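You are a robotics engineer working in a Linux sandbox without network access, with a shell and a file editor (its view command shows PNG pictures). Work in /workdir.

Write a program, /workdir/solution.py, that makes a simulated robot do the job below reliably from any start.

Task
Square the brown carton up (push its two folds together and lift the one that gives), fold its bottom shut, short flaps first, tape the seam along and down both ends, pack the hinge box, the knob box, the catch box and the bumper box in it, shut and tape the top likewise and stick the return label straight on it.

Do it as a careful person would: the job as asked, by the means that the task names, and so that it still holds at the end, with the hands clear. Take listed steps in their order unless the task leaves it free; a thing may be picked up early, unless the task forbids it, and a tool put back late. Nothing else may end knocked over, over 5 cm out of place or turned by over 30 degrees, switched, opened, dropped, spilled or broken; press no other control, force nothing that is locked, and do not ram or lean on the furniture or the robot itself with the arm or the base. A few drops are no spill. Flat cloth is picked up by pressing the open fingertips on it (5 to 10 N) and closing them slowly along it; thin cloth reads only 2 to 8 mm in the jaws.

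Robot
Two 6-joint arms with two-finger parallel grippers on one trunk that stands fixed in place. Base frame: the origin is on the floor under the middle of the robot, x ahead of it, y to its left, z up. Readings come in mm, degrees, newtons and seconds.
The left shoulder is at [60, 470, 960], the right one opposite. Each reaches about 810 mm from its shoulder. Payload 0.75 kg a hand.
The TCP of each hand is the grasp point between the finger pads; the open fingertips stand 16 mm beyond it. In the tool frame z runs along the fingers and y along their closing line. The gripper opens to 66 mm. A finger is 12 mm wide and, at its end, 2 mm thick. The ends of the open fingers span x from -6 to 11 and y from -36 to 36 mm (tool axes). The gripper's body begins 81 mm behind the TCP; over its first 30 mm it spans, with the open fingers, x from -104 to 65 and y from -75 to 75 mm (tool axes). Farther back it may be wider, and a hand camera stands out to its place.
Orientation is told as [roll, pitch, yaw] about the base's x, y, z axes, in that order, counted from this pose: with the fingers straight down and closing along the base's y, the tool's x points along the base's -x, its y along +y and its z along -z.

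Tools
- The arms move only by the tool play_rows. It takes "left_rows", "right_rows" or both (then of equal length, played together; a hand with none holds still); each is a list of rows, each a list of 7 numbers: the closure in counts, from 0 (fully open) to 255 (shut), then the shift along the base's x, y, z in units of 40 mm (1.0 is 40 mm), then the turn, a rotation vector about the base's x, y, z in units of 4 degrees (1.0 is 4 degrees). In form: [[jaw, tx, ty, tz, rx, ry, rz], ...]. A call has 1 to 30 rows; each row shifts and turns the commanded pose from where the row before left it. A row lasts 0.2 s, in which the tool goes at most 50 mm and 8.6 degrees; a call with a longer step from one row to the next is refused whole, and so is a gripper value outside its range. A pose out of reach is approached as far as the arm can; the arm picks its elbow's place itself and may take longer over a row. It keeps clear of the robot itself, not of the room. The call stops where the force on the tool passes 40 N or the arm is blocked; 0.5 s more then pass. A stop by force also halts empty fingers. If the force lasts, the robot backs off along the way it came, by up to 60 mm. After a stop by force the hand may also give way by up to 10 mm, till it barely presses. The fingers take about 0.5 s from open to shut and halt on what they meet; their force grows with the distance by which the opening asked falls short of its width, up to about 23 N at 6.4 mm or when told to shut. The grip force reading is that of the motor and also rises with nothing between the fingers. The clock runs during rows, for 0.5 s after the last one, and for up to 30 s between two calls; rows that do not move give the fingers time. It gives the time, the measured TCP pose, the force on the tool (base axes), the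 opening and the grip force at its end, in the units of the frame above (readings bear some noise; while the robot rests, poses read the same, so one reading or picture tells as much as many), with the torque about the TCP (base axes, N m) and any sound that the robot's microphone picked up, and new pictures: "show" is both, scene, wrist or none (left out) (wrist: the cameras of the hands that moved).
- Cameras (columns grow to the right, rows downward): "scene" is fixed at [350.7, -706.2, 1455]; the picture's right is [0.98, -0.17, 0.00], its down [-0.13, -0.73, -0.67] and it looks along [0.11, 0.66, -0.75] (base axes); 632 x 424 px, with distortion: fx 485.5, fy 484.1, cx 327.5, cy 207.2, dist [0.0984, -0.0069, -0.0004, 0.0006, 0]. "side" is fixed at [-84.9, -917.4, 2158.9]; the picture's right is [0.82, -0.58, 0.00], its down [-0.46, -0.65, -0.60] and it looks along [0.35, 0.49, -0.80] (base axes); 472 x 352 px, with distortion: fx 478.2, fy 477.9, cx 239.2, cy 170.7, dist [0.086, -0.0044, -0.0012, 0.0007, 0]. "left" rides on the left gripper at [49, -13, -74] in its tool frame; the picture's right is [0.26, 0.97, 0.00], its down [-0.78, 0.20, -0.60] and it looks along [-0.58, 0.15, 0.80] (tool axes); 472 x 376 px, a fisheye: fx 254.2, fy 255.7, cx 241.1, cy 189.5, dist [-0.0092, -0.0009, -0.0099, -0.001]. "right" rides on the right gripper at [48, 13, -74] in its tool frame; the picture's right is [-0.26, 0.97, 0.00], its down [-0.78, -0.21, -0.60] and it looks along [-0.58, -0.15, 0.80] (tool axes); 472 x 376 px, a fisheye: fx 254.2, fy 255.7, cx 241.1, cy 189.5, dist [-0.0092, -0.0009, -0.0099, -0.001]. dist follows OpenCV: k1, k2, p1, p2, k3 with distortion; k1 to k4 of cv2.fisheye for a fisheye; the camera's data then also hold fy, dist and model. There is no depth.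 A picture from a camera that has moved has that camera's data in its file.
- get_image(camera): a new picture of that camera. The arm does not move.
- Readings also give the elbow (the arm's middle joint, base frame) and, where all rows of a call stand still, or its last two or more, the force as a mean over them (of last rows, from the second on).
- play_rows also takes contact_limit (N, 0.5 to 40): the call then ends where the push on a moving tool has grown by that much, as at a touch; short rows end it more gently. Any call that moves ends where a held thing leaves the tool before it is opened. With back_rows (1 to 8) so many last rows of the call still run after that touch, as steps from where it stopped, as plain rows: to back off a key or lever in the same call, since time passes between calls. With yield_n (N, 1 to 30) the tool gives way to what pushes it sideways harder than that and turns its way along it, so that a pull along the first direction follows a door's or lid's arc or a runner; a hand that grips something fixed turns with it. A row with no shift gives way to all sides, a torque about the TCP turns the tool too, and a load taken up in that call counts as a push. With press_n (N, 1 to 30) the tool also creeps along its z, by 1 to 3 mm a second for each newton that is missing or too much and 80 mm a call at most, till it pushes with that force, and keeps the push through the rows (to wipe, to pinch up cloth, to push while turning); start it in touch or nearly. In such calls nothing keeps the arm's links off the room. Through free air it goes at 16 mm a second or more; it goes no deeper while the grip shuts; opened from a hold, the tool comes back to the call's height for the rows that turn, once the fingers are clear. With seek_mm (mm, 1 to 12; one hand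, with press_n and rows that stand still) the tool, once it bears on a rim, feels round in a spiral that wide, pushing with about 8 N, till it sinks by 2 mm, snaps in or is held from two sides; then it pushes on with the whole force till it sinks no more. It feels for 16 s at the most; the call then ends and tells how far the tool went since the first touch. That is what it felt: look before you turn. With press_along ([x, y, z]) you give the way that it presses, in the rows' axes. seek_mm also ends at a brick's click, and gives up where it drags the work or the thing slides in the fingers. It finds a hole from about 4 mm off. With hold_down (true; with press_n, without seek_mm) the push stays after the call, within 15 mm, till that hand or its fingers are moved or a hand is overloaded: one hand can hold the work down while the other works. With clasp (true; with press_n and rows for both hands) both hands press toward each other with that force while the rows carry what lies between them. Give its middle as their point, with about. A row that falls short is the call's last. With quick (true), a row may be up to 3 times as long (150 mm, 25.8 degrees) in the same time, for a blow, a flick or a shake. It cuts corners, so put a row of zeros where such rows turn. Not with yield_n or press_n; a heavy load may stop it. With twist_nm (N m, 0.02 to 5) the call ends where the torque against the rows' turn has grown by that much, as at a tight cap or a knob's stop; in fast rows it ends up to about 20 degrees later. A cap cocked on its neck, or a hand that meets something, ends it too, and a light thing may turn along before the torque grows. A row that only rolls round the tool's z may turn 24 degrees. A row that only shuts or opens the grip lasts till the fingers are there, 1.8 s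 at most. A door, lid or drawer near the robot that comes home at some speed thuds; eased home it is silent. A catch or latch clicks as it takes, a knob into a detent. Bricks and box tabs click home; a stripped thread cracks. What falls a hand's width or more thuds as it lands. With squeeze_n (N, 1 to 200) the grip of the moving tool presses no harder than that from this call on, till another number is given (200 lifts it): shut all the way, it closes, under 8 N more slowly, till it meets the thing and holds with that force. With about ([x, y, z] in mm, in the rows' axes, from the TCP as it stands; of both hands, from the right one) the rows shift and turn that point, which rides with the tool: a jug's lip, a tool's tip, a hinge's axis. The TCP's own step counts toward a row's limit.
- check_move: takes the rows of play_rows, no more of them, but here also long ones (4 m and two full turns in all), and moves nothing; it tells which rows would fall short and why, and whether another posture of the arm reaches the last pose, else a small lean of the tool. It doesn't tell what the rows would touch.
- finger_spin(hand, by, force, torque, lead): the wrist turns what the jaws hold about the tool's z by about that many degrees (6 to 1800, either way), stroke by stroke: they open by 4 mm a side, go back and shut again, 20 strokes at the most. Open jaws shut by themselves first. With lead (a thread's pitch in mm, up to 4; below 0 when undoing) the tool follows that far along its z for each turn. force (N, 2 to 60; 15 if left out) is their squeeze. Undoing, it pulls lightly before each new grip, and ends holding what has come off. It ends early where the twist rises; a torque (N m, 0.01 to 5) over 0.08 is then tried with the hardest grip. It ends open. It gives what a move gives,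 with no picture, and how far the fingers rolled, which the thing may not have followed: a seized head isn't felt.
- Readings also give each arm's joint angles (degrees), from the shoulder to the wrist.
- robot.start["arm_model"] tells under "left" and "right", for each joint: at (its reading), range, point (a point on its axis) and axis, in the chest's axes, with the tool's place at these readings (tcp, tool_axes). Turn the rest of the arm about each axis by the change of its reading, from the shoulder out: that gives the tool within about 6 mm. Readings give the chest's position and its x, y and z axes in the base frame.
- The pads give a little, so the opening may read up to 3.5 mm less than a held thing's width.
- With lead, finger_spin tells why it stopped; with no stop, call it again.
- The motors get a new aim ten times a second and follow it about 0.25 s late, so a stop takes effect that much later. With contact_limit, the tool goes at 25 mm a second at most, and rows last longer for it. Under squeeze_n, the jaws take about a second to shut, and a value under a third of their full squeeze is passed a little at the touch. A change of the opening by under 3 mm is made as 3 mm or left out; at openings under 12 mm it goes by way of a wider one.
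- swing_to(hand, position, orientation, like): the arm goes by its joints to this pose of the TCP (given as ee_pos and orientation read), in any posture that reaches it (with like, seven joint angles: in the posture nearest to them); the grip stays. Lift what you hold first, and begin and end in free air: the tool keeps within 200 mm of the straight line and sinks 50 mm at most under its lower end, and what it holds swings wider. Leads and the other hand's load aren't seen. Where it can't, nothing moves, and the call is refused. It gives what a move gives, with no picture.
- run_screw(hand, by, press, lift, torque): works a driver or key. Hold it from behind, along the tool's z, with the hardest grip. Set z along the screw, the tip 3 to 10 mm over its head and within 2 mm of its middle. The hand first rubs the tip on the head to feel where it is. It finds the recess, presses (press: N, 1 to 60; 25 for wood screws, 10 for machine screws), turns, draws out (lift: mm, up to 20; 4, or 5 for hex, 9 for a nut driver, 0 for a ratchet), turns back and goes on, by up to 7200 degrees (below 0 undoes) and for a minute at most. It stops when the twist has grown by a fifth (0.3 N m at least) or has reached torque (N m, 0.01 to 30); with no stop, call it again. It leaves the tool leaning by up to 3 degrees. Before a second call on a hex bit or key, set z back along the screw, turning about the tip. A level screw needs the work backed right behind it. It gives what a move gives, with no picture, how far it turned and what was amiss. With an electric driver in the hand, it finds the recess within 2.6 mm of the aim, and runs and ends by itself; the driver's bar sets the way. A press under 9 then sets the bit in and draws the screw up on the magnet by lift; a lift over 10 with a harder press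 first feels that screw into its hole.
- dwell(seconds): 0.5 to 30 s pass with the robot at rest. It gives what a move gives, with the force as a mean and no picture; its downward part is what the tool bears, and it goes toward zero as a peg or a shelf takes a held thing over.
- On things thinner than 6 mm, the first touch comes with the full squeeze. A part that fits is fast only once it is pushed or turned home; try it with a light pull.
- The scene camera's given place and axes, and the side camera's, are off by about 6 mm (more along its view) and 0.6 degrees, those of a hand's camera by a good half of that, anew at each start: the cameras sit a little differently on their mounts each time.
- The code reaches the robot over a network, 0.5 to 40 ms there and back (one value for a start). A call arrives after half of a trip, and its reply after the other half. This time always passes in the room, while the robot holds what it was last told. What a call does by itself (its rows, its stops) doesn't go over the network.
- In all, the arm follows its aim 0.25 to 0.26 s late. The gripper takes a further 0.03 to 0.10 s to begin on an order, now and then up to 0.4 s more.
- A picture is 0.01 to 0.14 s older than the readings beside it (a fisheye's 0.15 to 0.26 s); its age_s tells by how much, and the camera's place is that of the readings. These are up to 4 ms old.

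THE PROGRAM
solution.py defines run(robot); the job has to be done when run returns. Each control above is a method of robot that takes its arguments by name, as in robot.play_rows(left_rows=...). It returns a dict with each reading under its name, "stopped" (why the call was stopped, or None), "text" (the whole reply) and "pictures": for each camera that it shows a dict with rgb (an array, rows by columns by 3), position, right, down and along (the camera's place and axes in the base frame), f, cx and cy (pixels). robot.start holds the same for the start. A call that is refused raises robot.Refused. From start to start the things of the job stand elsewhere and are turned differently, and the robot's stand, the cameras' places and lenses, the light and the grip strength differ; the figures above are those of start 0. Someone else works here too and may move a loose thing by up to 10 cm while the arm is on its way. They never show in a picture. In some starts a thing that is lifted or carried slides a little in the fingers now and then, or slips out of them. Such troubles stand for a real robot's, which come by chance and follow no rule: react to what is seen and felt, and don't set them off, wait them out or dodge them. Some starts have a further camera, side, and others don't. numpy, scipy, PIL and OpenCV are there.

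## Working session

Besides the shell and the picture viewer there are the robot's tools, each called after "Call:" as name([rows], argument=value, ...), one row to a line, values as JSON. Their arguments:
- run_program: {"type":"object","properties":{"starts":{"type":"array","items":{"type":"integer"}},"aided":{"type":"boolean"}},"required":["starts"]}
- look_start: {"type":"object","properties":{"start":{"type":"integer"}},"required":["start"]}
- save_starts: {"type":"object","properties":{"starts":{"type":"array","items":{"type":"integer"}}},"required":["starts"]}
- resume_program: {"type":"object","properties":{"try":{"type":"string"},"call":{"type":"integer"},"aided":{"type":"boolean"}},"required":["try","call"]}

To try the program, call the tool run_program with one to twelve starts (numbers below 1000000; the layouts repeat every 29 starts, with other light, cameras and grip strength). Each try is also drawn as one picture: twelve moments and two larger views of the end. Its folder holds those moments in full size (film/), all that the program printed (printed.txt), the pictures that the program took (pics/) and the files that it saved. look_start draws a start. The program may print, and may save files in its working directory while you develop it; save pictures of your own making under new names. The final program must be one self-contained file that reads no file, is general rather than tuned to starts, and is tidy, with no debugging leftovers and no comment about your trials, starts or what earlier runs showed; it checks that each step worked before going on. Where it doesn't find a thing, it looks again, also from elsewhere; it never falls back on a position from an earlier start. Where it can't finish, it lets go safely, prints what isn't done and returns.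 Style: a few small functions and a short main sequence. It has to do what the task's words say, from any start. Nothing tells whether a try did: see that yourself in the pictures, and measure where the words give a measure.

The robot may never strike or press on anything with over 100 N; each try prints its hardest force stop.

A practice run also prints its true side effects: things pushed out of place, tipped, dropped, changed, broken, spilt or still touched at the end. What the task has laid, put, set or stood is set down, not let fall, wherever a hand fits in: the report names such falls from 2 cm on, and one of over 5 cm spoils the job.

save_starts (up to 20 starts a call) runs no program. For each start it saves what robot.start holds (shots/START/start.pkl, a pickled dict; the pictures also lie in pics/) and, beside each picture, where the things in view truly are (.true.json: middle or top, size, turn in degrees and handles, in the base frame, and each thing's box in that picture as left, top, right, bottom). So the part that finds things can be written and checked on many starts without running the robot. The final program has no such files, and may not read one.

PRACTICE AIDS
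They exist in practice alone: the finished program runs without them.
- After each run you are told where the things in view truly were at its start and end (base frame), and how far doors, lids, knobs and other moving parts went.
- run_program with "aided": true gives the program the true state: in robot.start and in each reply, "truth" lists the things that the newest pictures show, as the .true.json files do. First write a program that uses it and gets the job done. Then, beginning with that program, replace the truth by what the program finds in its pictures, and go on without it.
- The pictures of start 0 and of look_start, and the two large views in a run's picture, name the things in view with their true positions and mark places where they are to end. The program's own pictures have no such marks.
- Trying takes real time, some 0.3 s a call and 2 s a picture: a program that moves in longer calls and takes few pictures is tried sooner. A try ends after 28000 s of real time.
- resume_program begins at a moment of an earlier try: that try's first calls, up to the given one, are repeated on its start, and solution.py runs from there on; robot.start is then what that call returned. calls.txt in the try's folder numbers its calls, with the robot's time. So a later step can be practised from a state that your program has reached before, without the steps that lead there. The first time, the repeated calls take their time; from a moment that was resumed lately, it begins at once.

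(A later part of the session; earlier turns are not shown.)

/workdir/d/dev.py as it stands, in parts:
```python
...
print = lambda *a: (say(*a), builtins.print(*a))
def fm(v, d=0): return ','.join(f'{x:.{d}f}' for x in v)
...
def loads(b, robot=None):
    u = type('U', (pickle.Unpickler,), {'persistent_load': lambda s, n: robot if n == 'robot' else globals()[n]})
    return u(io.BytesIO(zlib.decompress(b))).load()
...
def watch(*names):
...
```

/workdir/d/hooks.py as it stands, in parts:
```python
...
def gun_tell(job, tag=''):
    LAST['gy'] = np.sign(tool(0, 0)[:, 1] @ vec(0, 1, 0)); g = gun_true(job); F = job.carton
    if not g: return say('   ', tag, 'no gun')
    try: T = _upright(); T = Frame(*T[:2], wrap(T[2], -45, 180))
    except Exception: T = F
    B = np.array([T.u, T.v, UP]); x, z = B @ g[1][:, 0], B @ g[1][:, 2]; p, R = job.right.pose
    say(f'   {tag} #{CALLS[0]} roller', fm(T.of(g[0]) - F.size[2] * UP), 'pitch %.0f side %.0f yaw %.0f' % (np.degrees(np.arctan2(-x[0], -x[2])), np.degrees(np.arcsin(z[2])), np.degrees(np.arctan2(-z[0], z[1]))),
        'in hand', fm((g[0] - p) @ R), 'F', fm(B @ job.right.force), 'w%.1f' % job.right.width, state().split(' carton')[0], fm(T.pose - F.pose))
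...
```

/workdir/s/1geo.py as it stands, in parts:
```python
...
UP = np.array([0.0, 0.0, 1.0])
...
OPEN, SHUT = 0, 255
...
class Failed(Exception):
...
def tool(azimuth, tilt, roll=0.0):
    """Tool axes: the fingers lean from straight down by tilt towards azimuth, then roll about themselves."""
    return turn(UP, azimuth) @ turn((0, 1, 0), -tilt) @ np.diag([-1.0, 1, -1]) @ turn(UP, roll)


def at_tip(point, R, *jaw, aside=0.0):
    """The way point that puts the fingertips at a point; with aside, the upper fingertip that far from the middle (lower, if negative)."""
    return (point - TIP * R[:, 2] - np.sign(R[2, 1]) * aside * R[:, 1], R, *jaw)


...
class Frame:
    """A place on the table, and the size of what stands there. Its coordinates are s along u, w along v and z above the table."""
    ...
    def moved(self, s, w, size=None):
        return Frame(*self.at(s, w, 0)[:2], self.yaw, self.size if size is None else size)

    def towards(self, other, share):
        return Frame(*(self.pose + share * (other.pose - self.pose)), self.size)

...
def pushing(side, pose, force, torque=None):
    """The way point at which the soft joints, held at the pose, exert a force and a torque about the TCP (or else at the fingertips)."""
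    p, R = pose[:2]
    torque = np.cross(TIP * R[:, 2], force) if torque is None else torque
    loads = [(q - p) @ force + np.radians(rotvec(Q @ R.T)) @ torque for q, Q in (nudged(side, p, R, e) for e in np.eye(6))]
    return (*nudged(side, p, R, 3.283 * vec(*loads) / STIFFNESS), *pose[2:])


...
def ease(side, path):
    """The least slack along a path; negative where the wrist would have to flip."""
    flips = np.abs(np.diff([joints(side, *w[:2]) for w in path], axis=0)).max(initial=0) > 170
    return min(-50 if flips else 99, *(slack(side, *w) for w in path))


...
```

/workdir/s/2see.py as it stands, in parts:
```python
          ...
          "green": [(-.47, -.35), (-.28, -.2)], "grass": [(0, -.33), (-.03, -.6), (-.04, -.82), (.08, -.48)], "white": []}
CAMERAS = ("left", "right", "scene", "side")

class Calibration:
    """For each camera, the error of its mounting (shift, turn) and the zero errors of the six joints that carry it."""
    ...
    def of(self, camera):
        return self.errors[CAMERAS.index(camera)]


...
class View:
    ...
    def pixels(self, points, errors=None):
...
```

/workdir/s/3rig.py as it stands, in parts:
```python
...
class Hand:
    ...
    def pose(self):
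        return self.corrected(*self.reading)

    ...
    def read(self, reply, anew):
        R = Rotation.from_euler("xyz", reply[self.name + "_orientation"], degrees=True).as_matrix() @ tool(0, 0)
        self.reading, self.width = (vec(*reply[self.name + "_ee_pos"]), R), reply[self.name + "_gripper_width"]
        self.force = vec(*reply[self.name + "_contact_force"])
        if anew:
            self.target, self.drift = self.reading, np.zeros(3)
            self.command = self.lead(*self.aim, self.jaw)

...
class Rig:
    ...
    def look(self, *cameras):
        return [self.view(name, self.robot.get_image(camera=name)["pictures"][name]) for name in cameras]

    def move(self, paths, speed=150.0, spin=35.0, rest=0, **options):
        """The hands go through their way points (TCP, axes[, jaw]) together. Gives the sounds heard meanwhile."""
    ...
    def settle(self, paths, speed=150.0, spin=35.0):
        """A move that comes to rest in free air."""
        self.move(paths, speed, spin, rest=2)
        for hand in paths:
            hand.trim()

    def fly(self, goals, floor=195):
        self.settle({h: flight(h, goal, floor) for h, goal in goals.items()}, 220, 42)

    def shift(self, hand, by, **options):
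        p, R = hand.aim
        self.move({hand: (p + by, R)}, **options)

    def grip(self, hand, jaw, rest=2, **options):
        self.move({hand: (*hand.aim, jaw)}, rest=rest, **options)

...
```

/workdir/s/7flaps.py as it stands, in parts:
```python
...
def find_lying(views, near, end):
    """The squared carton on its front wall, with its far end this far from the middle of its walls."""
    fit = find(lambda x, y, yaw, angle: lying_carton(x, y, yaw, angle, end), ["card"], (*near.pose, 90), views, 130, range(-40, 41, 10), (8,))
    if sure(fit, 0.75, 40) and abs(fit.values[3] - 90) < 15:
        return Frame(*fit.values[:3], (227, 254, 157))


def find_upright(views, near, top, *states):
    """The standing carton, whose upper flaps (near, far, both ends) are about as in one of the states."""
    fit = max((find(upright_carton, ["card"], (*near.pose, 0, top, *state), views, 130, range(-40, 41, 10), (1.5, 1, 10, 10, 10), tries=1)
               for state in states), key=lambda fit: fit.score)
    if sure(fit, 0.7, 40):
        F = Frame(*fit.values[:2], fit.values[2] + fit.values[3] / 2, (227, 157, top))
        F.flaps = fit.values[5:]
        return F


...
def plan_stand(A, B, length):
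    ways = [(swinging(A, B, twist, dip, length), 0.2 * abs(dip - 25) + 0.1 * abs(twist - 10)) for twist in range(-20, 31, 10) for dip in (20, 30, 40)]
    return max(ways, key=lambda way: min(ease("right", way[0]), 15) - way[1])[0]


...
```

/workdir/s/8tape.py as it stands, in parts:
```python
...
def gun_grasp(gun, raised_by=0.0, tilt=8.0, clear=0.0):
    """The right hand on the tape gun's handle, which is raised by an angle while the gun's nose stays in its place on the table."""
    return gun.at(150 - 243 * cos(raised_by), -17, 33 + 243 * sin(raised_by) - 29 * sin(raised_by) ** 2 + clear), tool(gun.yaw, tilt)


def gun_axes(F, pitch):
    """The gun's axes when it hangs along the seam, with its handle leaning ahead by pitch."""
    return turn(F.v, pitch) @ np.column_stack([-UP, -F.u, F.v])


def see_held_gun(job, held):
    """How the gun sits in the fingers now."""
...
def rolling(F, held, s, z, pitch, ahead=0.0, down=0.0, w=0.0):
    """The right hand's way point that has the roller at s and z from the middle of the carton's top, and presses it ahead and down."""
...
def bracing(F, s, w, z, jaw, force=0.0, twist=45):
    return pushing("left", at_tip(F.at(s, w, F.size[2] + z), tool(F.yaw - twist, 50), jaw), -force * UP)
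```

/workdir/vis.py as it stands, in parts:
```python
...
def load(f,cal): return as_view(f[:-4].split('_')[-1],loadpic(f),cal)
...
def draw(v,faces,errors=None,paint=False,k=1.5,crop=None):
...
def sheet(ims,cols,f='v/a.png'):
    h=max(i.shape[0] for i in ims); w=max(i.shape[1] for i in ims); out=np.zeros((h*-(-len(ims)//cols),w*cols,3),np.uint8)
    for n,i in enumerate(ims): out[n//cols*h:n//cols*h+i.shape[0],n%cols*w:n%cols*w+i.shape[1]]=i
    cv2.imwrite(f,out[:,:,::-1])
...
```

View /workdir/v/a.png

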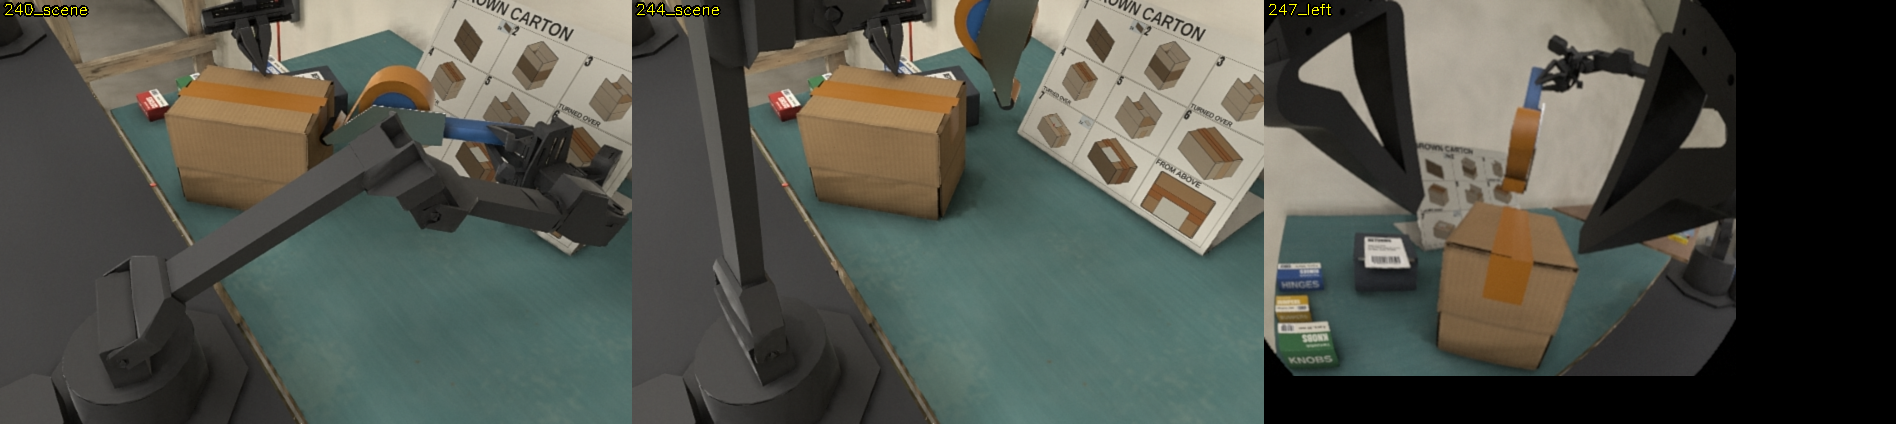

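```bash
cd /workdir; cat > t_x.py <<'E'
from vis import *
job,_,_=loads(open('runs/085_start16/ck_203.bin','rb').read())
a,b=load('runs/085_start16/pics/244_scene.png',job.calibration),load('runs/085_start16/pics/247_left.png',job.calibration)
c=load('start0/pics/000_scene.png',Calibration())
ims=[draw(v,None,paint=True,k=1) for v in (a,b)]
for v in (a,c):
    im=np.uint8(v.rgb).copy()
    for x,col in ((130,(255,0,0)),(160,(255,255,0)),(190,(0,255,255))):
        for p in v.pixels(np.array([(x,y,833.) for y in range(-500,500,15)])): cv2.circle(im,(int(p[0]),int(p[1])),1,col,-1)
    ims.append(im)
sheet(ims,2)
E
python3 t_x.py
```

```text
(no output)
```

View /workdir/v/a.png

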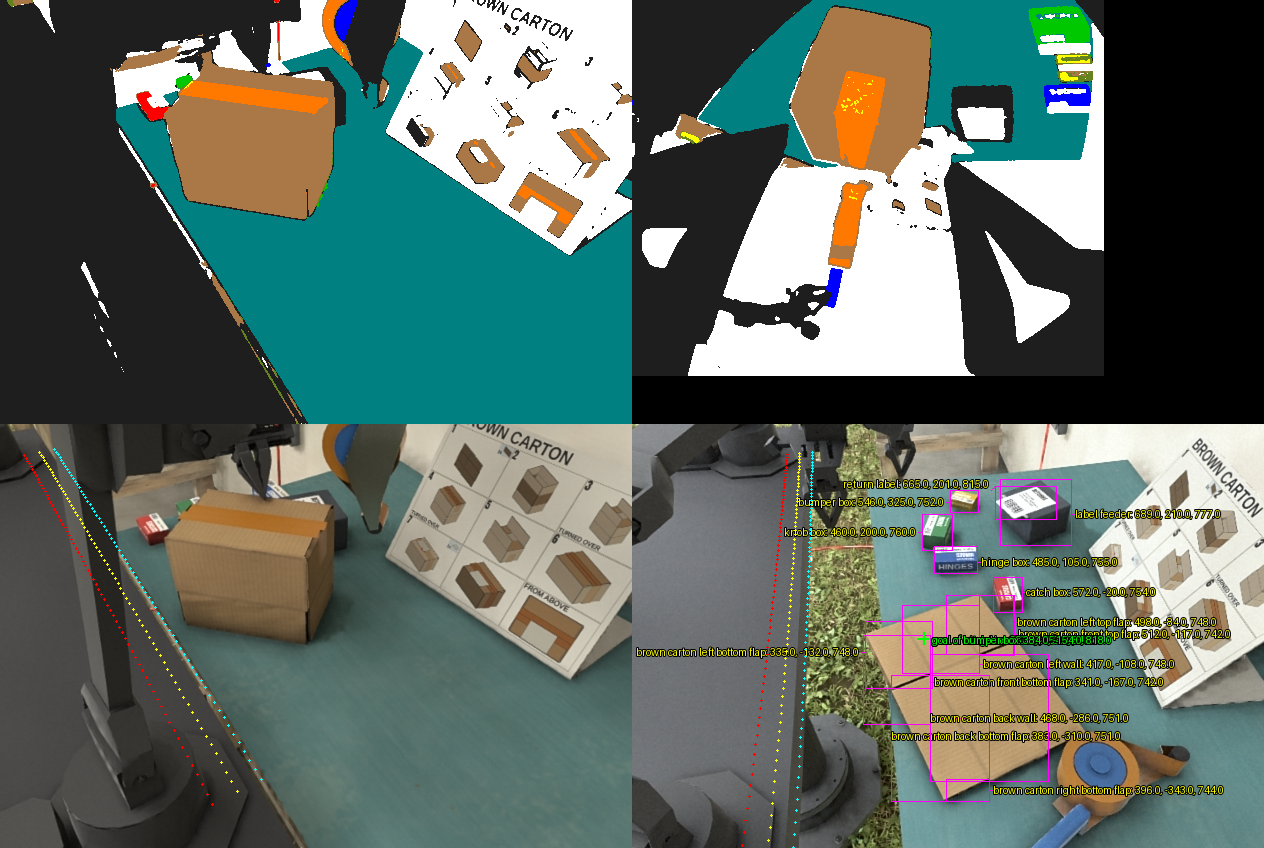

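```bash
cd /workdir; cat >> s/8tape.py <<'E'


def roll(job, held, *points, speed=45):
    """Moves the roller through the points, and tells whether tape was heard to unroll."""
    heard = job.move({job.right: [rolling(job.carton, held, *point) for point in points]}, speed, 25, rest=1)
    gun_look(job, fm(points[-1], 1))
    if "snap" in heard:
        raise Failed("the tape broke")
    return "rip" in heard


def tack(job, held, s, z, to, pitch, forces):
    """Rolls a short way on an end wall, harder each time, till the tape takes. Gives that force."""
    for force in forces:
        if roll(job, held, (s, z, pitch, np.sign(force)), (s, z, pitch, force), (s, to, pitch, force)):
            return force
    raise Failed("the tape does not stick")


def lay_tape(job, held):
    """While the left hand holds the flaps down, the gun rolls up the left wall, along the seam and down the right wall, and cuts."""
    F, (left, right) = job.carton, job.hands
    job.fly({left: bracing(F, 60, 0, 70, OPEN, 0, 30)}, F.size[2] + 60)
    job.move({left: [bracing(F, 60, 0, 30, OPEN, 3, 35), bracing(F, 60, 0, 5, OPEN, 12)]}, speed=60)
    round_the_end = [(-60, 10, 0, 0, 0, -190), (-165, 0, -5, 0, 0, -130), (-165, -20, -10), (-145, -60, -12)]
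    job.settle({right: [rolling(F, held, *point) for point in round_the_end]}, 130, 25)
    held = see_held_gun(job, held)
    force = tack(job, held, -126, -64, -48, -12, (6, 8, 10)) + 1.5
    taken = [roll(job, held, (-126, -34, -12, force))]
    lifted = F.of(right.pose[0] + gun_axes(F, -12) @ held[1].T @ held[0])[2] - F.size[2] + 34
    taken.append(roll(job, held, (-126, -8 - lifted, -12, force)))
    roll(job, held, (-126, -6, -10, 0.5), (-124, 12, -5, 0.5), (-106, 20, 2), (-102, 15, 5, 0.7, 9))
    taken.append(roll(job, held, (-74, 15, 6, 1.2, 10)))
    job.move({left: [bracing(F, 60, 0, 22, OPEN), bracing(F, 40, 70, 25, SHUT, 0, 55), bracing(F, 0, 58, 20, SHUT, 0, 55)]}, speed=80)
    job.move({left: bracing(F, 0, 58, 5, SHUT, 15, 55)}, speed=50)
    taken.append(roll(job, held, (90, 15, 10, 1.2, 10), speed=60))
    roll(job, held, (110, 15, 12, 1.2, 9), (124, 12, 15, 0.7, 3), (140, 5, 20), (144, -5, 50), (142, -16, 88))
    force = tack(job, held, 126, -16, -30, 88, (-7, -10, -13))
    taken.append(roll(job, held, (126, -56, 88, force, 0.7)))
    job.move({right: [rolling(F, held, *point) for point in ((142, -54, 87), (160, -35, 60), (190, 30, 20), (190, 40, 0, 0, 0, -100))]}, 70, 25)
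    job.move({left: bracing(F, 0, 58, 50, SHUT, 0, 55)})
    if not all(taken):
        raise Failed("the tape missed a stretch")


def put_gun(job):
    """Sets the gun's nose on the table where it was, and lays the handle down."""
    hand = job.right
    job.settle({hand: [gun_grasp(job.gun, 75, 48, 70), gun_grasp(job.gun, 68, 70, 40)]}, 120, 25)
    job.move({hand: [gun_grasp(job.gun, *step) for step in ((62, 68), (50, 56), (35, 42), (20, 28), (8, 16), (0, 10))]}, 90, 25)
    job.grip(hand, OPEN)
    job.shift(hand, 90 * UP)
E
cat >> d/hooks.py <<'E'
DETAIL = [0]
def gun_look(job, tag):
    if DETAIL[0]: job.look('right'); gun_tell(job, tag)
watch('lay_tape')
E
sed -i 's/^    fit = find(lambda x, y, yaw, angle: lying_carton(x, y, yaw, angle, end), \["card"\]/    fit = find(lambda x, y, yaw, angle: lying_carton(x, y, yaw, angle, end), CARD/; s/find(upright_carton, \["card"\]/find(upright_carton, CARD/' s/7flaps.py
sed -i 's/^CAMERAS = (/CARD = ("card", "orange")\nCAMERAS = (/' s/2see.py
cat > t_r2.py <<'E'
from vis import *
def clasp(side,F,A,tw,tilt):
    end=-1 if side=='left' else 1
    def at(k,z,out=0,f=5):
        G=F.moved(0,-45).towards(A,k); return pushing(side,at_tip(G.at(end*(113+out),0,z),tool(G.yaw+90+end*tw,tilt),SHUT),-end*f*G.u)
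    return [at(0,200,35,0),at(0,130,20,0),at(0,130),at(0.1,170),at(0.4,195),at(1,195),at(1,122),at(1,122,25,0),at(1,210,35,0)]
def best(side,F,A):
    return max((int(ease(side,clasp(side,F,A,tw,t))),tw,t) for tw in (45,60,80,100,120) for t in (30,40,50,60))
for C in ((370,-110,-50),(400,-80,-50)):
  F=Frame(*C)
  for dyaw in (0,-15,-30):
    for ds,dw in ((0,-45),(0,-10),(0,25),(0,50),(30,0),(-30,0)):
        A=Frame(*F.at(ds,dw,0)[:2],F.yaw+dyaw); Lg=A.moved(0,-5)
        print(C,dyaw,ds,dw,best('left',F,A),best('right',F,A),int(ease('right',plan_stand(Lg,F,165))))
E
python3 t_r2.py
```

```text
(370, -110, -50) 0 0 -45 (32, 60, 40) (45, 60, 40) 14
(370, -110, -50) 0 0 -10 (33, 60, 30) (43, 60, 30) 15
(370, -110, -50) 0 0 25 (32, 60, 30) (38, 60, 30) 15
(370, -110, -50) 0 0 50 (30, 60, 30) (37, 45, 50) 16
(370, -110, -50) 0 30 0 (32, 60, 40) (40, 60, 30) 14
(370, -110, -50) 0 -30 0 (33, 60, 30) (42, 60, 40) 15
(370, -110, -50) -15 0 -45 (28, 45, 40) (41, 80, 30) 14
(370, -110, -50) -15 0 -10 (28, 45, 40) (41, 80, 30) 17
(370, -110, -50) -15 0 25 (28, 45, 30) (41, 80, 30) 17
(370, -110, -50) -15 0 50 (27, 45, 30) (38, 80, 30) 17
(370, -110, -50) -15 30 0 (28, 45, 40) (41, 80, 30) 17
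(370, -110, -50) -15 -30 0 (28, 45, 30) (41, 80, 30) 15
(370, -110, -50) -30 0 -45 (24, 45, 30) (35, 80, 40) 15
(370, -110, -50) -30 0 -10 (21, 45, 30) (35, 80, 40) 15
(370, -110, -50) -30 0 25 (19, 45, 30) (35, 80, 40) 15
(370, -110, -50) -30 0 50 (18, 120, 30) (36, 80, 40) 15
(370, -110, -50) -30 30 0 (23, 45, 30) (37, 80, 40) 15
(370, -110, -50) -30 -30 0 (18, 120, 30) (33, 80, 50) 15
(400, -80, -50) 0 0 -45 (35, 60, 30) (42, 60, 30) 15
(400, -80, -50) 0 0 -10 (33, 45, 30) (37, 60, 30) 15
(400, -80, -50) 0 0 25 (33, 45, 30) (35, 45, 50) 15
(400, -80, -50) 0 0 50 (33, 45, 30) (32, 45, 40) 14
(400, -80, -50) 0 30 0 (33, 60, 30) (36, 45, 50) 23
(400, -80, -50) 0 -30 0 (33, 45, 30) (36, 60, 40) 15
(400, -80, -50) -15 0 -45 (32, 45, 30) (37, 80, 30) 17
(400, -80, -50) -15 0 -10 (29, 45, 30) (37, 80, 30) 17
(400, -80, -50) -15 0 25 (26, 45, 30) (37, 60, 50) 18
(400, -80, -50) -15 0 50 (24, 45, 30) (37, 60, 30) 18
(400, -80, -50) -15 30 0 (30, 45, 30) (39, 60, 50) 18
(400, -80, -50) -15 -30 0 (26, 45, 30) (37, 80, 30) 14
(400, -80, -50) -30 0 -45 (20, 45, 30) (34, 80, 40) 15
(400, -80, -50) -30 0 -10 (18, 120, 30) (34, 80, 40) 15
(400, -80, -50) -30 0 25 (19, 80, 30) (36, 80, 30) 16
(400, -80, -50) -30 0 50 (20, 80, 30) (37, 80, 30) 23
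(400, -80, -50) -30 30 0 (21, 80, 30) (37, 80, 30) 16
(400, -80, -50) -30 -30 0 (18, 120, 30) (32, 80, 40) 15
```

```bash
cd /workdir; ls; wc -l s/*.py; cat s/1geo.py s/2see.py
```

```text
P
P1
P2
P3
P4
__pycache__
base.py
d
e
exp
geo.py
last.sh
last_old.sh
mk.sh
mont.py
pics
runs
s
shots
solution.py
src
start0
t_a.py
t_cal.py
t_cal2.py
t_cal3.py
t_cl.py
t_cl2.py
t_col.py
t_col2.py
t_fit.py
t_g1.py
t_g2.py
t_g3.py
t_gun.py
t_id.py
t_id2.py
t_js.py
t_k.py
t_kin.py
t_kp.py
t_kp2.py
t_lag.py
t_lay.py
t_lay2.py
t_p1.py
t_p2.py
t_p3.py
t_p4.py
t_p5.py
t_p6.py
t_pack.py
t_pack2.py
t_r1.py
t_r2.py
t_s1.py
t_s2.py
t_shape.py
t_st.py
t_tape.py
t_tape2.py
t_truth.py
t_v1.py
t_view.py
t_x.py
v
vis.py
  184 s/1geo.py
  233 s/2see.py
  134 s/3rig.py
   98 s/4job.py
  143 s/5boxes.py
  103 s/6carton.py
  116 s/7flaps.py
  105 s/8tape.py
 1116 total
"""Erects, packs, tapes and labels the carton. Millimetres, degrees and newtons, in the base frame."""
import cv2
import numpy as np
from scipy.linalg import block_diag
from scipy.spatial.transform import Rotation

TABLE = 740.0
UP = np.array([0.0, 0.0, 1.0])
SHOULDER = {"left": np.array([60.0, 470.0, 960.0]), "right": np.array([60.0, -470.0, 960.0])}
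STIFFNESS = np.array([78.0, 250, 227, 38, 70, 10])  # N m per radian, from the waist to the wrist
TIP = 16.0
OPEN, SHUT = 0, 255
BOXES = {"catch": (70, 44, 28), "bumper": (60, 40, 24), "hinge": (92, 50, 30), "knob": (78, 52, 40)}
BOX_PAINTS = {"catch": ("red", "white"), "bumper": ("yellow", "grass", "white"), "hinge": ("blue", "white"), "knob": ("green", "white")}
FOOTPRINT = np.array([(s, w, 0) for s in np.linspace(-0.5, 0.5, 7) for w in np.linspace(-0.5, 0.5, 5)])


class Failed(Exception):
    pass


# ---------------------------------------------------------------- geometry

def vec(*v):
    return np.array(v, float)


def unit(v):
    return np.asarray(v, float) / np.linalg.norm(v)


def sin(deg):
    return np.sin(np.radians(deg))


def cos(deg):
    return np.cos(np.radians(deg))


def heading(deg):
    return vec(cos(deg), sin(deg), 0)


def bearing(v):
    return float(np.degrees(np.arctan2(v[1], v[0])))


def wrap(deg, about=0.0, period=360.0):
    return (deg - about + period / 2) % period - period / 2 + about


def spun(degrees):
    return cv2.Rodrigues(np.radians(degrees))[0]


def turn(axis, deg):
    return spun(unit(axis) * deg)


def rotvec(R):
    return Rotation.from_matrix(R).as_rotvec(degrees=True)


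def tool(azimuth, tilt, roll=0.0):
    """Tool axes: the fingers lean from straight down by tilt towards azimuth, then roll about themselves."""
    return turn(UP, azimuth) @ turn((0, 1, 0), -tilt) @ np.diag([-1.0, 1, -1]) @ turn(UP, roll)


def at_tip(point, R, *jaw, aside=0.0):
    """The way point that puts the fingertips at a point; with aside, the upper fingertip that far from the middle (lower, if negative)."""
    return (point - TIP * R[:, 2] - np.sign(R[2, 1]) * aside * R[:, 1], R, *jaw)


def jaw_for(width):
    return int(round(SHUT * (1 - width / 66)))


class Frame:
    """A place on the table, and the size of what stands there. Its coordinates are s along u, w along v and z above the table."""

    def __init__(self, x, y, yaw, size=(0, 0, 0)):
        self.c, self.yaw, self.u, self.v = vec(x, y, TABLE), yaw, heading(yaw), heading(yaw + 90)
        self.pose, self.size = vec(x, y, yaw), vec(*size)

    def at(self, s, w, z):
        return self.c + s * self.u + w * self.v + z * UP

    def of(self, p):
        return (p - self.c) @ np.array([self.u, self.v, UP]).T

    def moved(self, s, w, size=None):
        return Frame(*self.at(s, w, 0)[:2], self.yaw, self.size if size is None else size)

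    def towards(self, other, share):
        return Frame(*(self.pose + share * (other.pose - self.pose)), self.size)

    def footprint(self):
        return self.c + FOOTPRINT * self.size @ np.array([self.u, self.v, UP])


def clearance(points, things):
    """How far the points keep from the nearest of some things; negative inside one."""
    gaps = [(abs(F.of(points)) - F.size * (0.5, 0.5, 1)).max(1).min() for F in things]
    return min(gaps, default=99)


def gap(F, things):
    return min(clearance(F.footprint(), things), *(clearance(thing.footprint(), [F]) for thing in things))


# ---------------------------------------------------------------- the arm

def joints(side, p, R):
    """Waist, shoulder, elbow, forearm roll, wrist bend and wrist roll for a TCP pose; the arm is straight if it is too far."""
    w = p - 200 * R[:, 2] - SHOULDER[side]
    d = np.clip(np.linalg.norm(w), 60, 605.8)
    upper = np.degrees(np.arctan2(np.hypot(w[0], w[1]), w[2]) - np.arccos((305.9 ** 2 + d * d - 300 ** 2) / (2 * 305.9 * d)))
    fore = upper + 180 - np.degrees(np.arccos((305.9 ** 2 + 300 ** 2 - d * d) / (2 * 305.9 * 300)))
    M = tool(bearing(w), 180 - fore).T @ R
    return vec(bearing(w), upper - 11.3, fore - upper + 11.3, bearing(M[:, 2]), bearing((M[2, 2], np.hypot(*M[:2, 2]))), bearing((-M[2, 0], M[2, 1])))


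def posed(side, q):
    """The TCP pose for these joint angles."""
    out, upper, fore = heading(q[0]), q[1] + 11.3, q[1] + q[2]
    wrist = SHOULDER[side] + 305.9 * (sin(upper) * out + cos(upper) * UP) + 300 * (sin(fore) * out + cos(fore) * UP)
    R = tool(q[0], 180 - fore) @ turn(UP, q[3]) @ turn((0, 1, 0), q[4]) @ turn(UP, q[5])
    return wrist + 200 * R[:, 2], R


def nudged(side, p, R, change):
    """The pose after the joints have turned a little."""
    q = joints(side, p, R)
    after, R = posed(side, q + change)
    return p + after - posed(side, q)[0], R


def pushing(side, pose, force, torque=None):
    """The way point at which the soft joints, held at the pose, exert a force and a torque about the TCP (or else at the fingertips)."""
    p, R = pose[:2]
    torque = np.cross(TIP * R[:, 2], force) if torque is None else torque
    loads = [(q - p) @ force + np.radians(rotvec(Q @ R.T)) @ torque for q, Q in (nudged(side, p, R, e) for e in np.eye(6))]
    return (*nudged(side, p, R, 3.283 * vec(*loads) / STIFFNESS), *pose[2:])


def slack(side, p, R, *_):
    """The least that a pose leaves of the joints' ranges, the arm's reach and the way to its stand; negative where it can't be had."""
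    q, reach = joints(side, p, R)[1:], 604 - np.linalg.norm(p - 200 * R[:, 2] - SHOULDER[side])
    stand = (p + BODY @ R.T - (195, 1e4, 855)).max(1).min()
    return min(*(q - (-99, -99, -168, 12, -168)), *((68, 175, 168, 122, 168) - q), reach, stand)


def ease(side, path):
    """The least slack along a path; negative where the wrist would have to flip."""
    flips = np.abs(np.diff([joints(side, *w[:2]) for w in path], axis=0)).max(initial=0) > 170
    return min(-50 if flips else 99, *(slack(side, *w) for w in path))


def lattice(x, y, z):
    return np.stack(np.meshgrid(*(np.linspace(a, b, 2 + int((b - a) / 14)) for a, b in (x, y, z))), -1).reshape(-1, 3)


# Points of the hand behind its fingers, in tool axes: finger roots, rail, both cameras and wrist.
BODY = np.vstack([lattice((-37, 20), (-60, 60), (-75, -52)), lattice((-22, 22), (-75, 75), (-100, -75)), lattice((45, 65), (-26, 26), (-92, -72)),
                  lattice((-104, -55), (-21, 21), (-125, -80)), lattice((-28, 28), (-35, 35), (-215, -100))])
FINGERS = np.array([(x, side * (33 + thick * share), z) for z, thick in ((16, 2), (4, 7), (-8, 13), (-20, 18), (-35, 25))
                    for x in (-7, 11) for side in (-1, 1) for share in (0, 1)], float)
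HAND = np.vstack([BODY, FINGERS])


def above(p, R, floor):
    """The pose, raised if need be till all of the hand is that high above the table."""
    return p + max(0, TABLE + floor - p[2] - (HAND @ R[2]).min()) * UP, R


def within_reach(side, p, R):
    """The pose, drawn towards the shoulder if it would stretch the arm."""
    w = p - 200 * R[:, 2] - SHOULDER[side]
    excess = np.hypot(*w[:2]) - np.sqrt(max(598 ** 2 - w[2] ** 2, 0))
    return p - max(excess, 0) * heading(bearing(w)), R


def cloud(p, R, *_):
    return p + HAND @ R.T


# ---------------------------------------------------------------- pictures

# Each paint's typical log(red / green) and log(blue / green), once the picture is balanced on the table's colour.
PAINTS = {"table": [(-.29, 0), (-.21, -.01)], "dark": [(0, 0), (-.06, .08), (.05, -.09)], "card": [(.19, -.28), (.26, -.41)],
          "orange": [(.4, -.53), (.42, -.8)], "yellow": [(.21, -.95), (.18, -.68)], "red": [(.7, -.08)], "blue": [(-.4, .42), (-.22, .3)],
          "green": [(-.47, -.35), (-.28, -.2)], "grass": [(0, -.33), (-.03, -.6), (-.04, -.82), (.08, -.48)], "white": []}
CARD = ("card", "orange")
CAMERAS = ("left", "right", "scene", "side")


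class Calibration:
    """For each camera, the error of its mounting (shift, turn) and the zero errors of the six joints that carry it."""

    def __init__(self):
        self.errors, self.balance = np.zeros((4, 12)), {}
        on_hand, fixed = [2.5] * 3 + [0.3] * 3 + [1, 0.8, 1, 2.5, 2, 2.5], [5] * 3 + [0.5] * 3 + [1] * 6
        self.trust = np.diag(vec(*on_hand * 2, *fixed * 2) ** -2)

    def of(self, camera):
        return self.errors[CAMERAS.index(camera)]


def paint_map(rgb, camera, balances):
    """The index of each pixel's paint."""
    level = np.log(cv2.GaussianBlur(rgb, (0, 0), 0.7) + 4)
    tone = np.dstack([level[..., 0] - level[..., 1], level[..., 2] - level[..., 1], level.mean(-1)])
    table = tone[(tone[..., 0] < -0.17) & (abs(tone[..., 1]) < 0.16) & (tone[..., 2] > 3.8)]
    if len(table) > 6000:
        balances[camera] = np.median(table, axis=0) + (0.29, 0, 0)
    tone -= balances.get(camera, vec(0, 0, 4.7))
    kinds, samples = zip(*[(i, s) for i, paint in enumerate(PAINTS.values()) for s in paint])
    paint = np.uint8(kinds)[np.argmin([(tone[..., 0] - a) ** 2 + (tone[..., 1] - b) ** 2 for a, b in samples], axis=0)]
    paint[(paint == 1) & (tone[..., 2] > 0.05)] = len(PAINTS) - 1
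    paint[rgb.max(-1) < 22] = 1
    return paint


class View:
    """A picture and its camera, which is fixed or rides on a hand whose pose was read."""

    def __init__(self, camera, data, calibration, read=None):
        self.camera, self.data, self.calibration, self.read = camera, data, calibration, read
        self.rgb = np.float32(data["rgb"])
        self.paint = paint_map(self.rgb, camera, calibration.balance)
        p, R = read or (np.zeros(3), np.eye(3))
        self.mount = (data["position"] - p) @ R, R.T @ np.column_stack([data[k] for k in ("right", "down", "along")])

    def shows(self, paints, hiding=("dark",)):
        """1 where the picture has one of the paints, 0 where something may hide them, else -1."""
        return np.float32([1 if name in paints else 0 if name in hiding else -1 for name in PAINTS])[self.paint]

    def place(self, errors=None):
        errors = self.calibration.of(self.camera) if errors is None else errors
        p, R = nudged(self.camera, *self.read, errors[6:]) if self.read else (np.zeros(3), np.eye(3))
        return p + R @ (self.mount[0] + errors[:3]), R @ self.mount[1] @ spun(errors[3:6])

    def pixels(self, points, errors=None):
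        origin, axes = self.place(errors)
        x, y, z = np.moveaxis((points - origin) @ axes, -1, 0)
        k = self.data["dist"]
        if self.data["model"] == "fisheye":
            r = np.hypot(x, y) + 1e-9
            angle = np.arctan2(r, z)
            scale = angle / r * np.polyval([*k[3::-1], 1], np.minimum(angle, 1.2) ** 2)
        else:
            z = np.maximum(z, 1)
            scale = np.polyval([k[4], k[1], k[0], 1], np.minimum((x * x + y * y) / z / z, 1.5)) / z
        return np.stack([self.data["f"] * x * scale + self.data["cx"], self.data["fy"] * y * scale + self.data["cy"]], -1)


def sample(image, pixels, smooth=cv2.INTER_NEAREST):
    return cv2.remap(image, np.float32(pixels), None, smooth)


def rim(faces, count=12):
    """Points round each four-cornered face."""
    return faces[:, :, None] + (np.arange(count) + 0.5)[:, None] / count * (np.roll(faces, -1, 1) - faces)[:, :, None]


def cover(view, pixels):
    mask = np.zeros(view.paint.shape, np.uint8)
    for face in pixels:
        cv2.fillPoly(mask, [np.int32(8 * np.clip(face.reshape(-1, 2), -3000, 3000))], 1, shift=3)
    return mask


def match(view, evidence, pixels, reach):
    """The points of a thing's outline that have an edge of the picture within reach: their numbers, normals, edge places and
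    weights. Last, how much outline lies on an edge, and how much is in plain sight."""
    mask, along = cover(view, pixels), np.gradient(pixels, axis=2).reshape(-1, 2)
    pixels, step = pixels.reshape(-1, 2), np.linalg.norm(along, axis=1)
    normal = along[:, ::-1] * (1, -1) / (step[:, None] + 1e-9)
    outward = np.diff(np.int8(sample(mask, pixels[:, None] + vec(2.5, -2.5)[:, None] * normal[:, None])))[:, 0]
    which = np.flatnonzero(outward * (pixels > 4).all(1) * (pixels < vec(*mask.shape[::-1]) - 5).all(1))
    if not len(which):
        return which, normal[which], pixels[which], step[which], np.zeros(2)
    normal, offsets = normal[which] * outward[which, None], np.arange(-reach - 4.0, reach + 5)
    lines = pixels[which, None] + offsets[:, None] * normal[:, None]
    seen = sample(evidence, lines)
    edge = cv2.filter2D(seen, -1, vec(1, 1, 1, 0, 0, 0, -1, -1, -1)[None] / 6) > 0.8
    nearest = offsets[np.argmin(np.where(edge, abs(offsets), 99), axis=1)]
    slope = np.linalg.norm(np.gradient(sample(view.rgb, lines, cv2.INTER_LINEAR), axis=1), axis=2)
    weight = slope ** 4 * edge * (abs(offsets - nearest[:, None]) < 4) + 1e-9
    shift, found, share = weight @ offsets / weight.sum(1), edge.any(1), np.minimum(step[which], 12) / 12
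    agrees = found & (abs(shift) < 2.5)
    plain = agrees | (seen[:, [reach, -reach - 1]] != 0).all(1)
    return which[found], normal[found], (pixels[which] + shift[:, None] * normal)[found], share[found], vec(share @ agrees, share @ plain)


def slopes_of(view, outlines, errors, found):
    """How far each matched point misses its edge, and how that changes with the shape's parameters and the camera's errors."""
    which, normal, edges = found[:3]
    miss = lambda points, errors: ((view.pixels(points.reshape(-1, 3)[which], errors) - edges) * normal).sum(1)
    base = miss(outlines[0], errors)
    changed = [miss(points, errors) for points in outlines[1:]] + [miss(outlines[0], errors + 0.01 * e) for e in np.eye(12)]
    return base, (np.array(changed) - base).T / 0.01


class Fit:
    """A shape's parameters, fitted to its outline in some views together with the calibration and a little play in each view."""

    def __init__(self, shape, guess, doubt, views, evidence, reaches=(30, 22, 14, 8, 5, 5)):
        self.calibration, n = views[0].calibration, len(guess)
        prior = np.r_[guess, self.calibration.errors.ravel(), np.zeros(6 * len(views))]
        trust = block_diag(np.diag((vec(*doubt) + 1e-3) ** -2), self.calibration.trust, np.diag(np.tile([1.0] * 3 + [16] * 3, len(views))))
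        spread = np.zeros((len(views), 12, len(prior)))
        for i, view in enumerate(views):
            spread[i, :, n + 12 * CAMERAS.index(view.camera):][:, :12] = np.eye(12)
            spread[i, :6, n + 48 + 6 * i:][:, :6] = np.eye(6)
        x = prior.copy()
        for reach in reaches:
            outlines = [rim(shape(*x[:n] + 0.01 * e)) for e in np.eye(n + 1, n, -1)]
            found = [match(view, seen, view.pixels(outlines[0], to @ x), reach) for view, seen, to in zip(views, evidence, spread)]
            parts = [slopes_of(view, outlines, to @ x, f) for view, to, f in zip(views, spread, found)]
            slopes = np.vstack([s @ np.vstack([np.eye(n, len(x)), to]) for (_, s), to in zip(parts, spread)])
            base, share, step = np.concatenate([b for b, _ in parts]), np.concatenate([f[3] for f in found]), np.zeros(len(x))
            for _ in range(6):
                weighted = slopes.T * share / 6 / (1 + ((base + slopes @ step) / (0.3 * reach)) ** 2) ** 2
                step = -np.linalg.solve(weighted @ slopes + trust, weighted @ base + trust @ (x - prior))
            x += step
        covariance = np.linalg.inv(weighted @ slopes + trust)
        self.values, self.doubt = x[:n], np.sqrt(np.diag(covariance))[:n]
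        self.errors, self.covariance = x[n:n + 48].reshape(4, 12), covariance[n:n + 48, n:n + 48]
        self.agreed, self.plain = sum(f[4] for f in found)
        self.score, self.share = 2 * self.agreed - self.plain, self.agreed / (self.plain + 1)

    def learn(self):
        self.calibration.errors, self.calibration.trust = self.errors, np.linalg.inv(self.covariance)


def scan(shape, guess, span, turns, views, evidence, cell=5):
    """Likely poses of a shape, best first: its shadow as cast from each camera is slid over that picture's plan of the table."""
    faces = shape(*guess)
    level, half = faces[..., 2].mean(), int(1.6 * abs(faces[..., :2] - guess[:2]).max() / cell) + 4
    steps = cell * np.arange(-(span // cell) - half, span // cell + half + 1)
    grid = np.dstack(np.broadcast_arrays(guess[0] + steps, guess[1] + steps[:, None], level))
    plans, found = [sample(seen, view.pixels(grid)) for view, seen in zip(views, evidence)], []
    for by in turns:
        pose, score = guess + by * np.eye(len(guess))[2], 0
        faces = shape(*pose)
        for view, plan in zip(views, plans):
            eye, mask = view.place()[0], np.zeros((2 * half + 1,) * 2, np.float32)
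            shadow = eye + (faces - eye) * (eye[2] - level) / np.maximum(eye[2] - faces[..., 2:], 20)
            for face in (shadow[..., :2] - guess[:2]) / cell + half:
                cv2.fillPoly(mask, [np.int32(8 * face)], 1, shift=3)
            score = score + cv2.matchTemplate(plan, 2 * mask - cv2.dilate(mask, np.ones((7, 7))), cv2.TM_CCORR)
        _, best, _, place = cv2.minMaxLoc(score)
        pose[:2] += cell * (vec(*place) - span // cell)
        found.append((best, pose))
    return [pose for _, pose in sorted(found, key=lambda f: -f[0])]


def find(shape, paints, guess, views, span, turns, doubt=(), hiding=("dark",), reaches=(14, 10, 7, 5, 5), tries=2):
    """The best fit of a shape of these paints within span of the guess."""
    starts = scan(shape, vec(*guess), span, turns, views, [view.shows(paints[:1], (*hiding, *paints)) for view in views])
    evidence = [view.shows(paints, hiding) for view in views]
    return max((Fit(shape, pose, (30, 30, 20, *doubt), views, evidence, reaches) for pose in starts[:tries]), key=lambda fit: fit.score)


# ---------------------------------------------------------------- the things' shapes

def block(F, s, w, z):
    """The six faces of a block that spans these ranges in a frame."""
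    corners = np.array([F.at(a, b, c) for a in s for b in w for c in z])
    return corners[[[0, 1, 3, 2], [4, 5, 7, 6], [0, 1, 5, 4], [2, 3, 7, 6], [0, 2, 6, 4], [1, 3, 7, 5]]]


def box_shape(length, width, height):
    return lambda x, y, yaw, z=0.0: block(Frame(x, y, yaw), (-length / 2, length / 2), (-width / 2, width / 2), (z, z + height))


def flat_carton(x, y, yaw):
    F = Frame(x, y, yaw)
    return np.concatenate([block(F, (-186, 35), (-127, 127), (0, 4)), block(F, (35, 186), (-123, 123), (2, 6)),
                           block(F, (-186, -35), (-123, 123), (6, 10)), block(F, (-35, 186), (-127, 127), (9, 12.5))])


def lying_carton(x, y, yaw, angle, end):
    """The carton on its front wall, with its short walls raised by an angle and its far end at w = end."""
    F = Frame(x, y, yaw)
    ring = [(-113 + 226 * i + 155 * k * cos(angle), 157 * k * sin(angle)) for i, k in ((0, 0), (1, 0), (1, 1), (0, 1))]
    walls = [[F.at(s, w, z) for (s, z), w in ((a, end), (b, end), (b, -126), (a, -126))] for a, b in zip(ring, ring[1:] + ring[:1])]
    return np.array(walls + [[F.at(s, end, z) for s, z in ring]] * int(end < 100))


def upright_carton(x, y, yaw, skew, top, near, far, ends):
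    """The carton with the rim of its walls at the height top, and its upper flaps folded in by these angles."""
    F = Frame(x, y, yaw)
    F.v = heading(yaw + 90 + skew)
    faces = [*block(F, (-113.5, 113.5), (-78.5, 78.5), (0, top))]
    for side, angle in ((-1, near), (1, far)):
        w, z = side * (77.5 - 76 * sin(angle)), top + 1 + 76 * cos(angle)
        faces.append([F.at(-110, side * 77.5, top), F.at(110, side * 77.5, top), F.at(110, w, z), F.at(-110, w, z)])
        s, z = side * (112.5 - 76 * sin(ends)), top - 3 + 76 * cos(ends)
        faces.append([F.at(side * 112.5, -74, top - 3), F.at(side * 112.5, 74, top - 3), F.at(s, 74, z), F.at(s, -74, z)])
    return np.array(faces)


def label_shape(x, y, yaw):
    return block(Frame(x, y, yaw), (-38, 38), (-57, 57), (75, 75))[5:]


# The tape gun's blue handle and hub, from the middle of its roller, in the axes that it has lying on the table.
SECTION = [(25.8, -15), (40.8, -15), (44.3, -11.5), (44.3, 11.5), (40.8, 15), (25.8, 15), (22.3, 11.5), (22.3, -11.5)]
HANDLE = np.array([[(x0, *a), (x0, *b), (x1, *b), (x1, *a)] for a, b in zip(SECTION, SECTION[1:] + SECTION[:1])
                   for x0, x1 in ((-296.5, -240), (-240, -166.5))])
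HUB = np.array([[(38 * cos(a + b) - 107, 38 * sin(a + b) + 59.5, 24) for b in (0, 30, 180, 210)] for a in range(0, 180, 30)])


def lying_gun(x, y, yaw):
    return Frame(x, y, yaw).at(141.5, -51, 30) + np.vstack([HANDLE, HUB]) @ turn(UP, yaw).T
```

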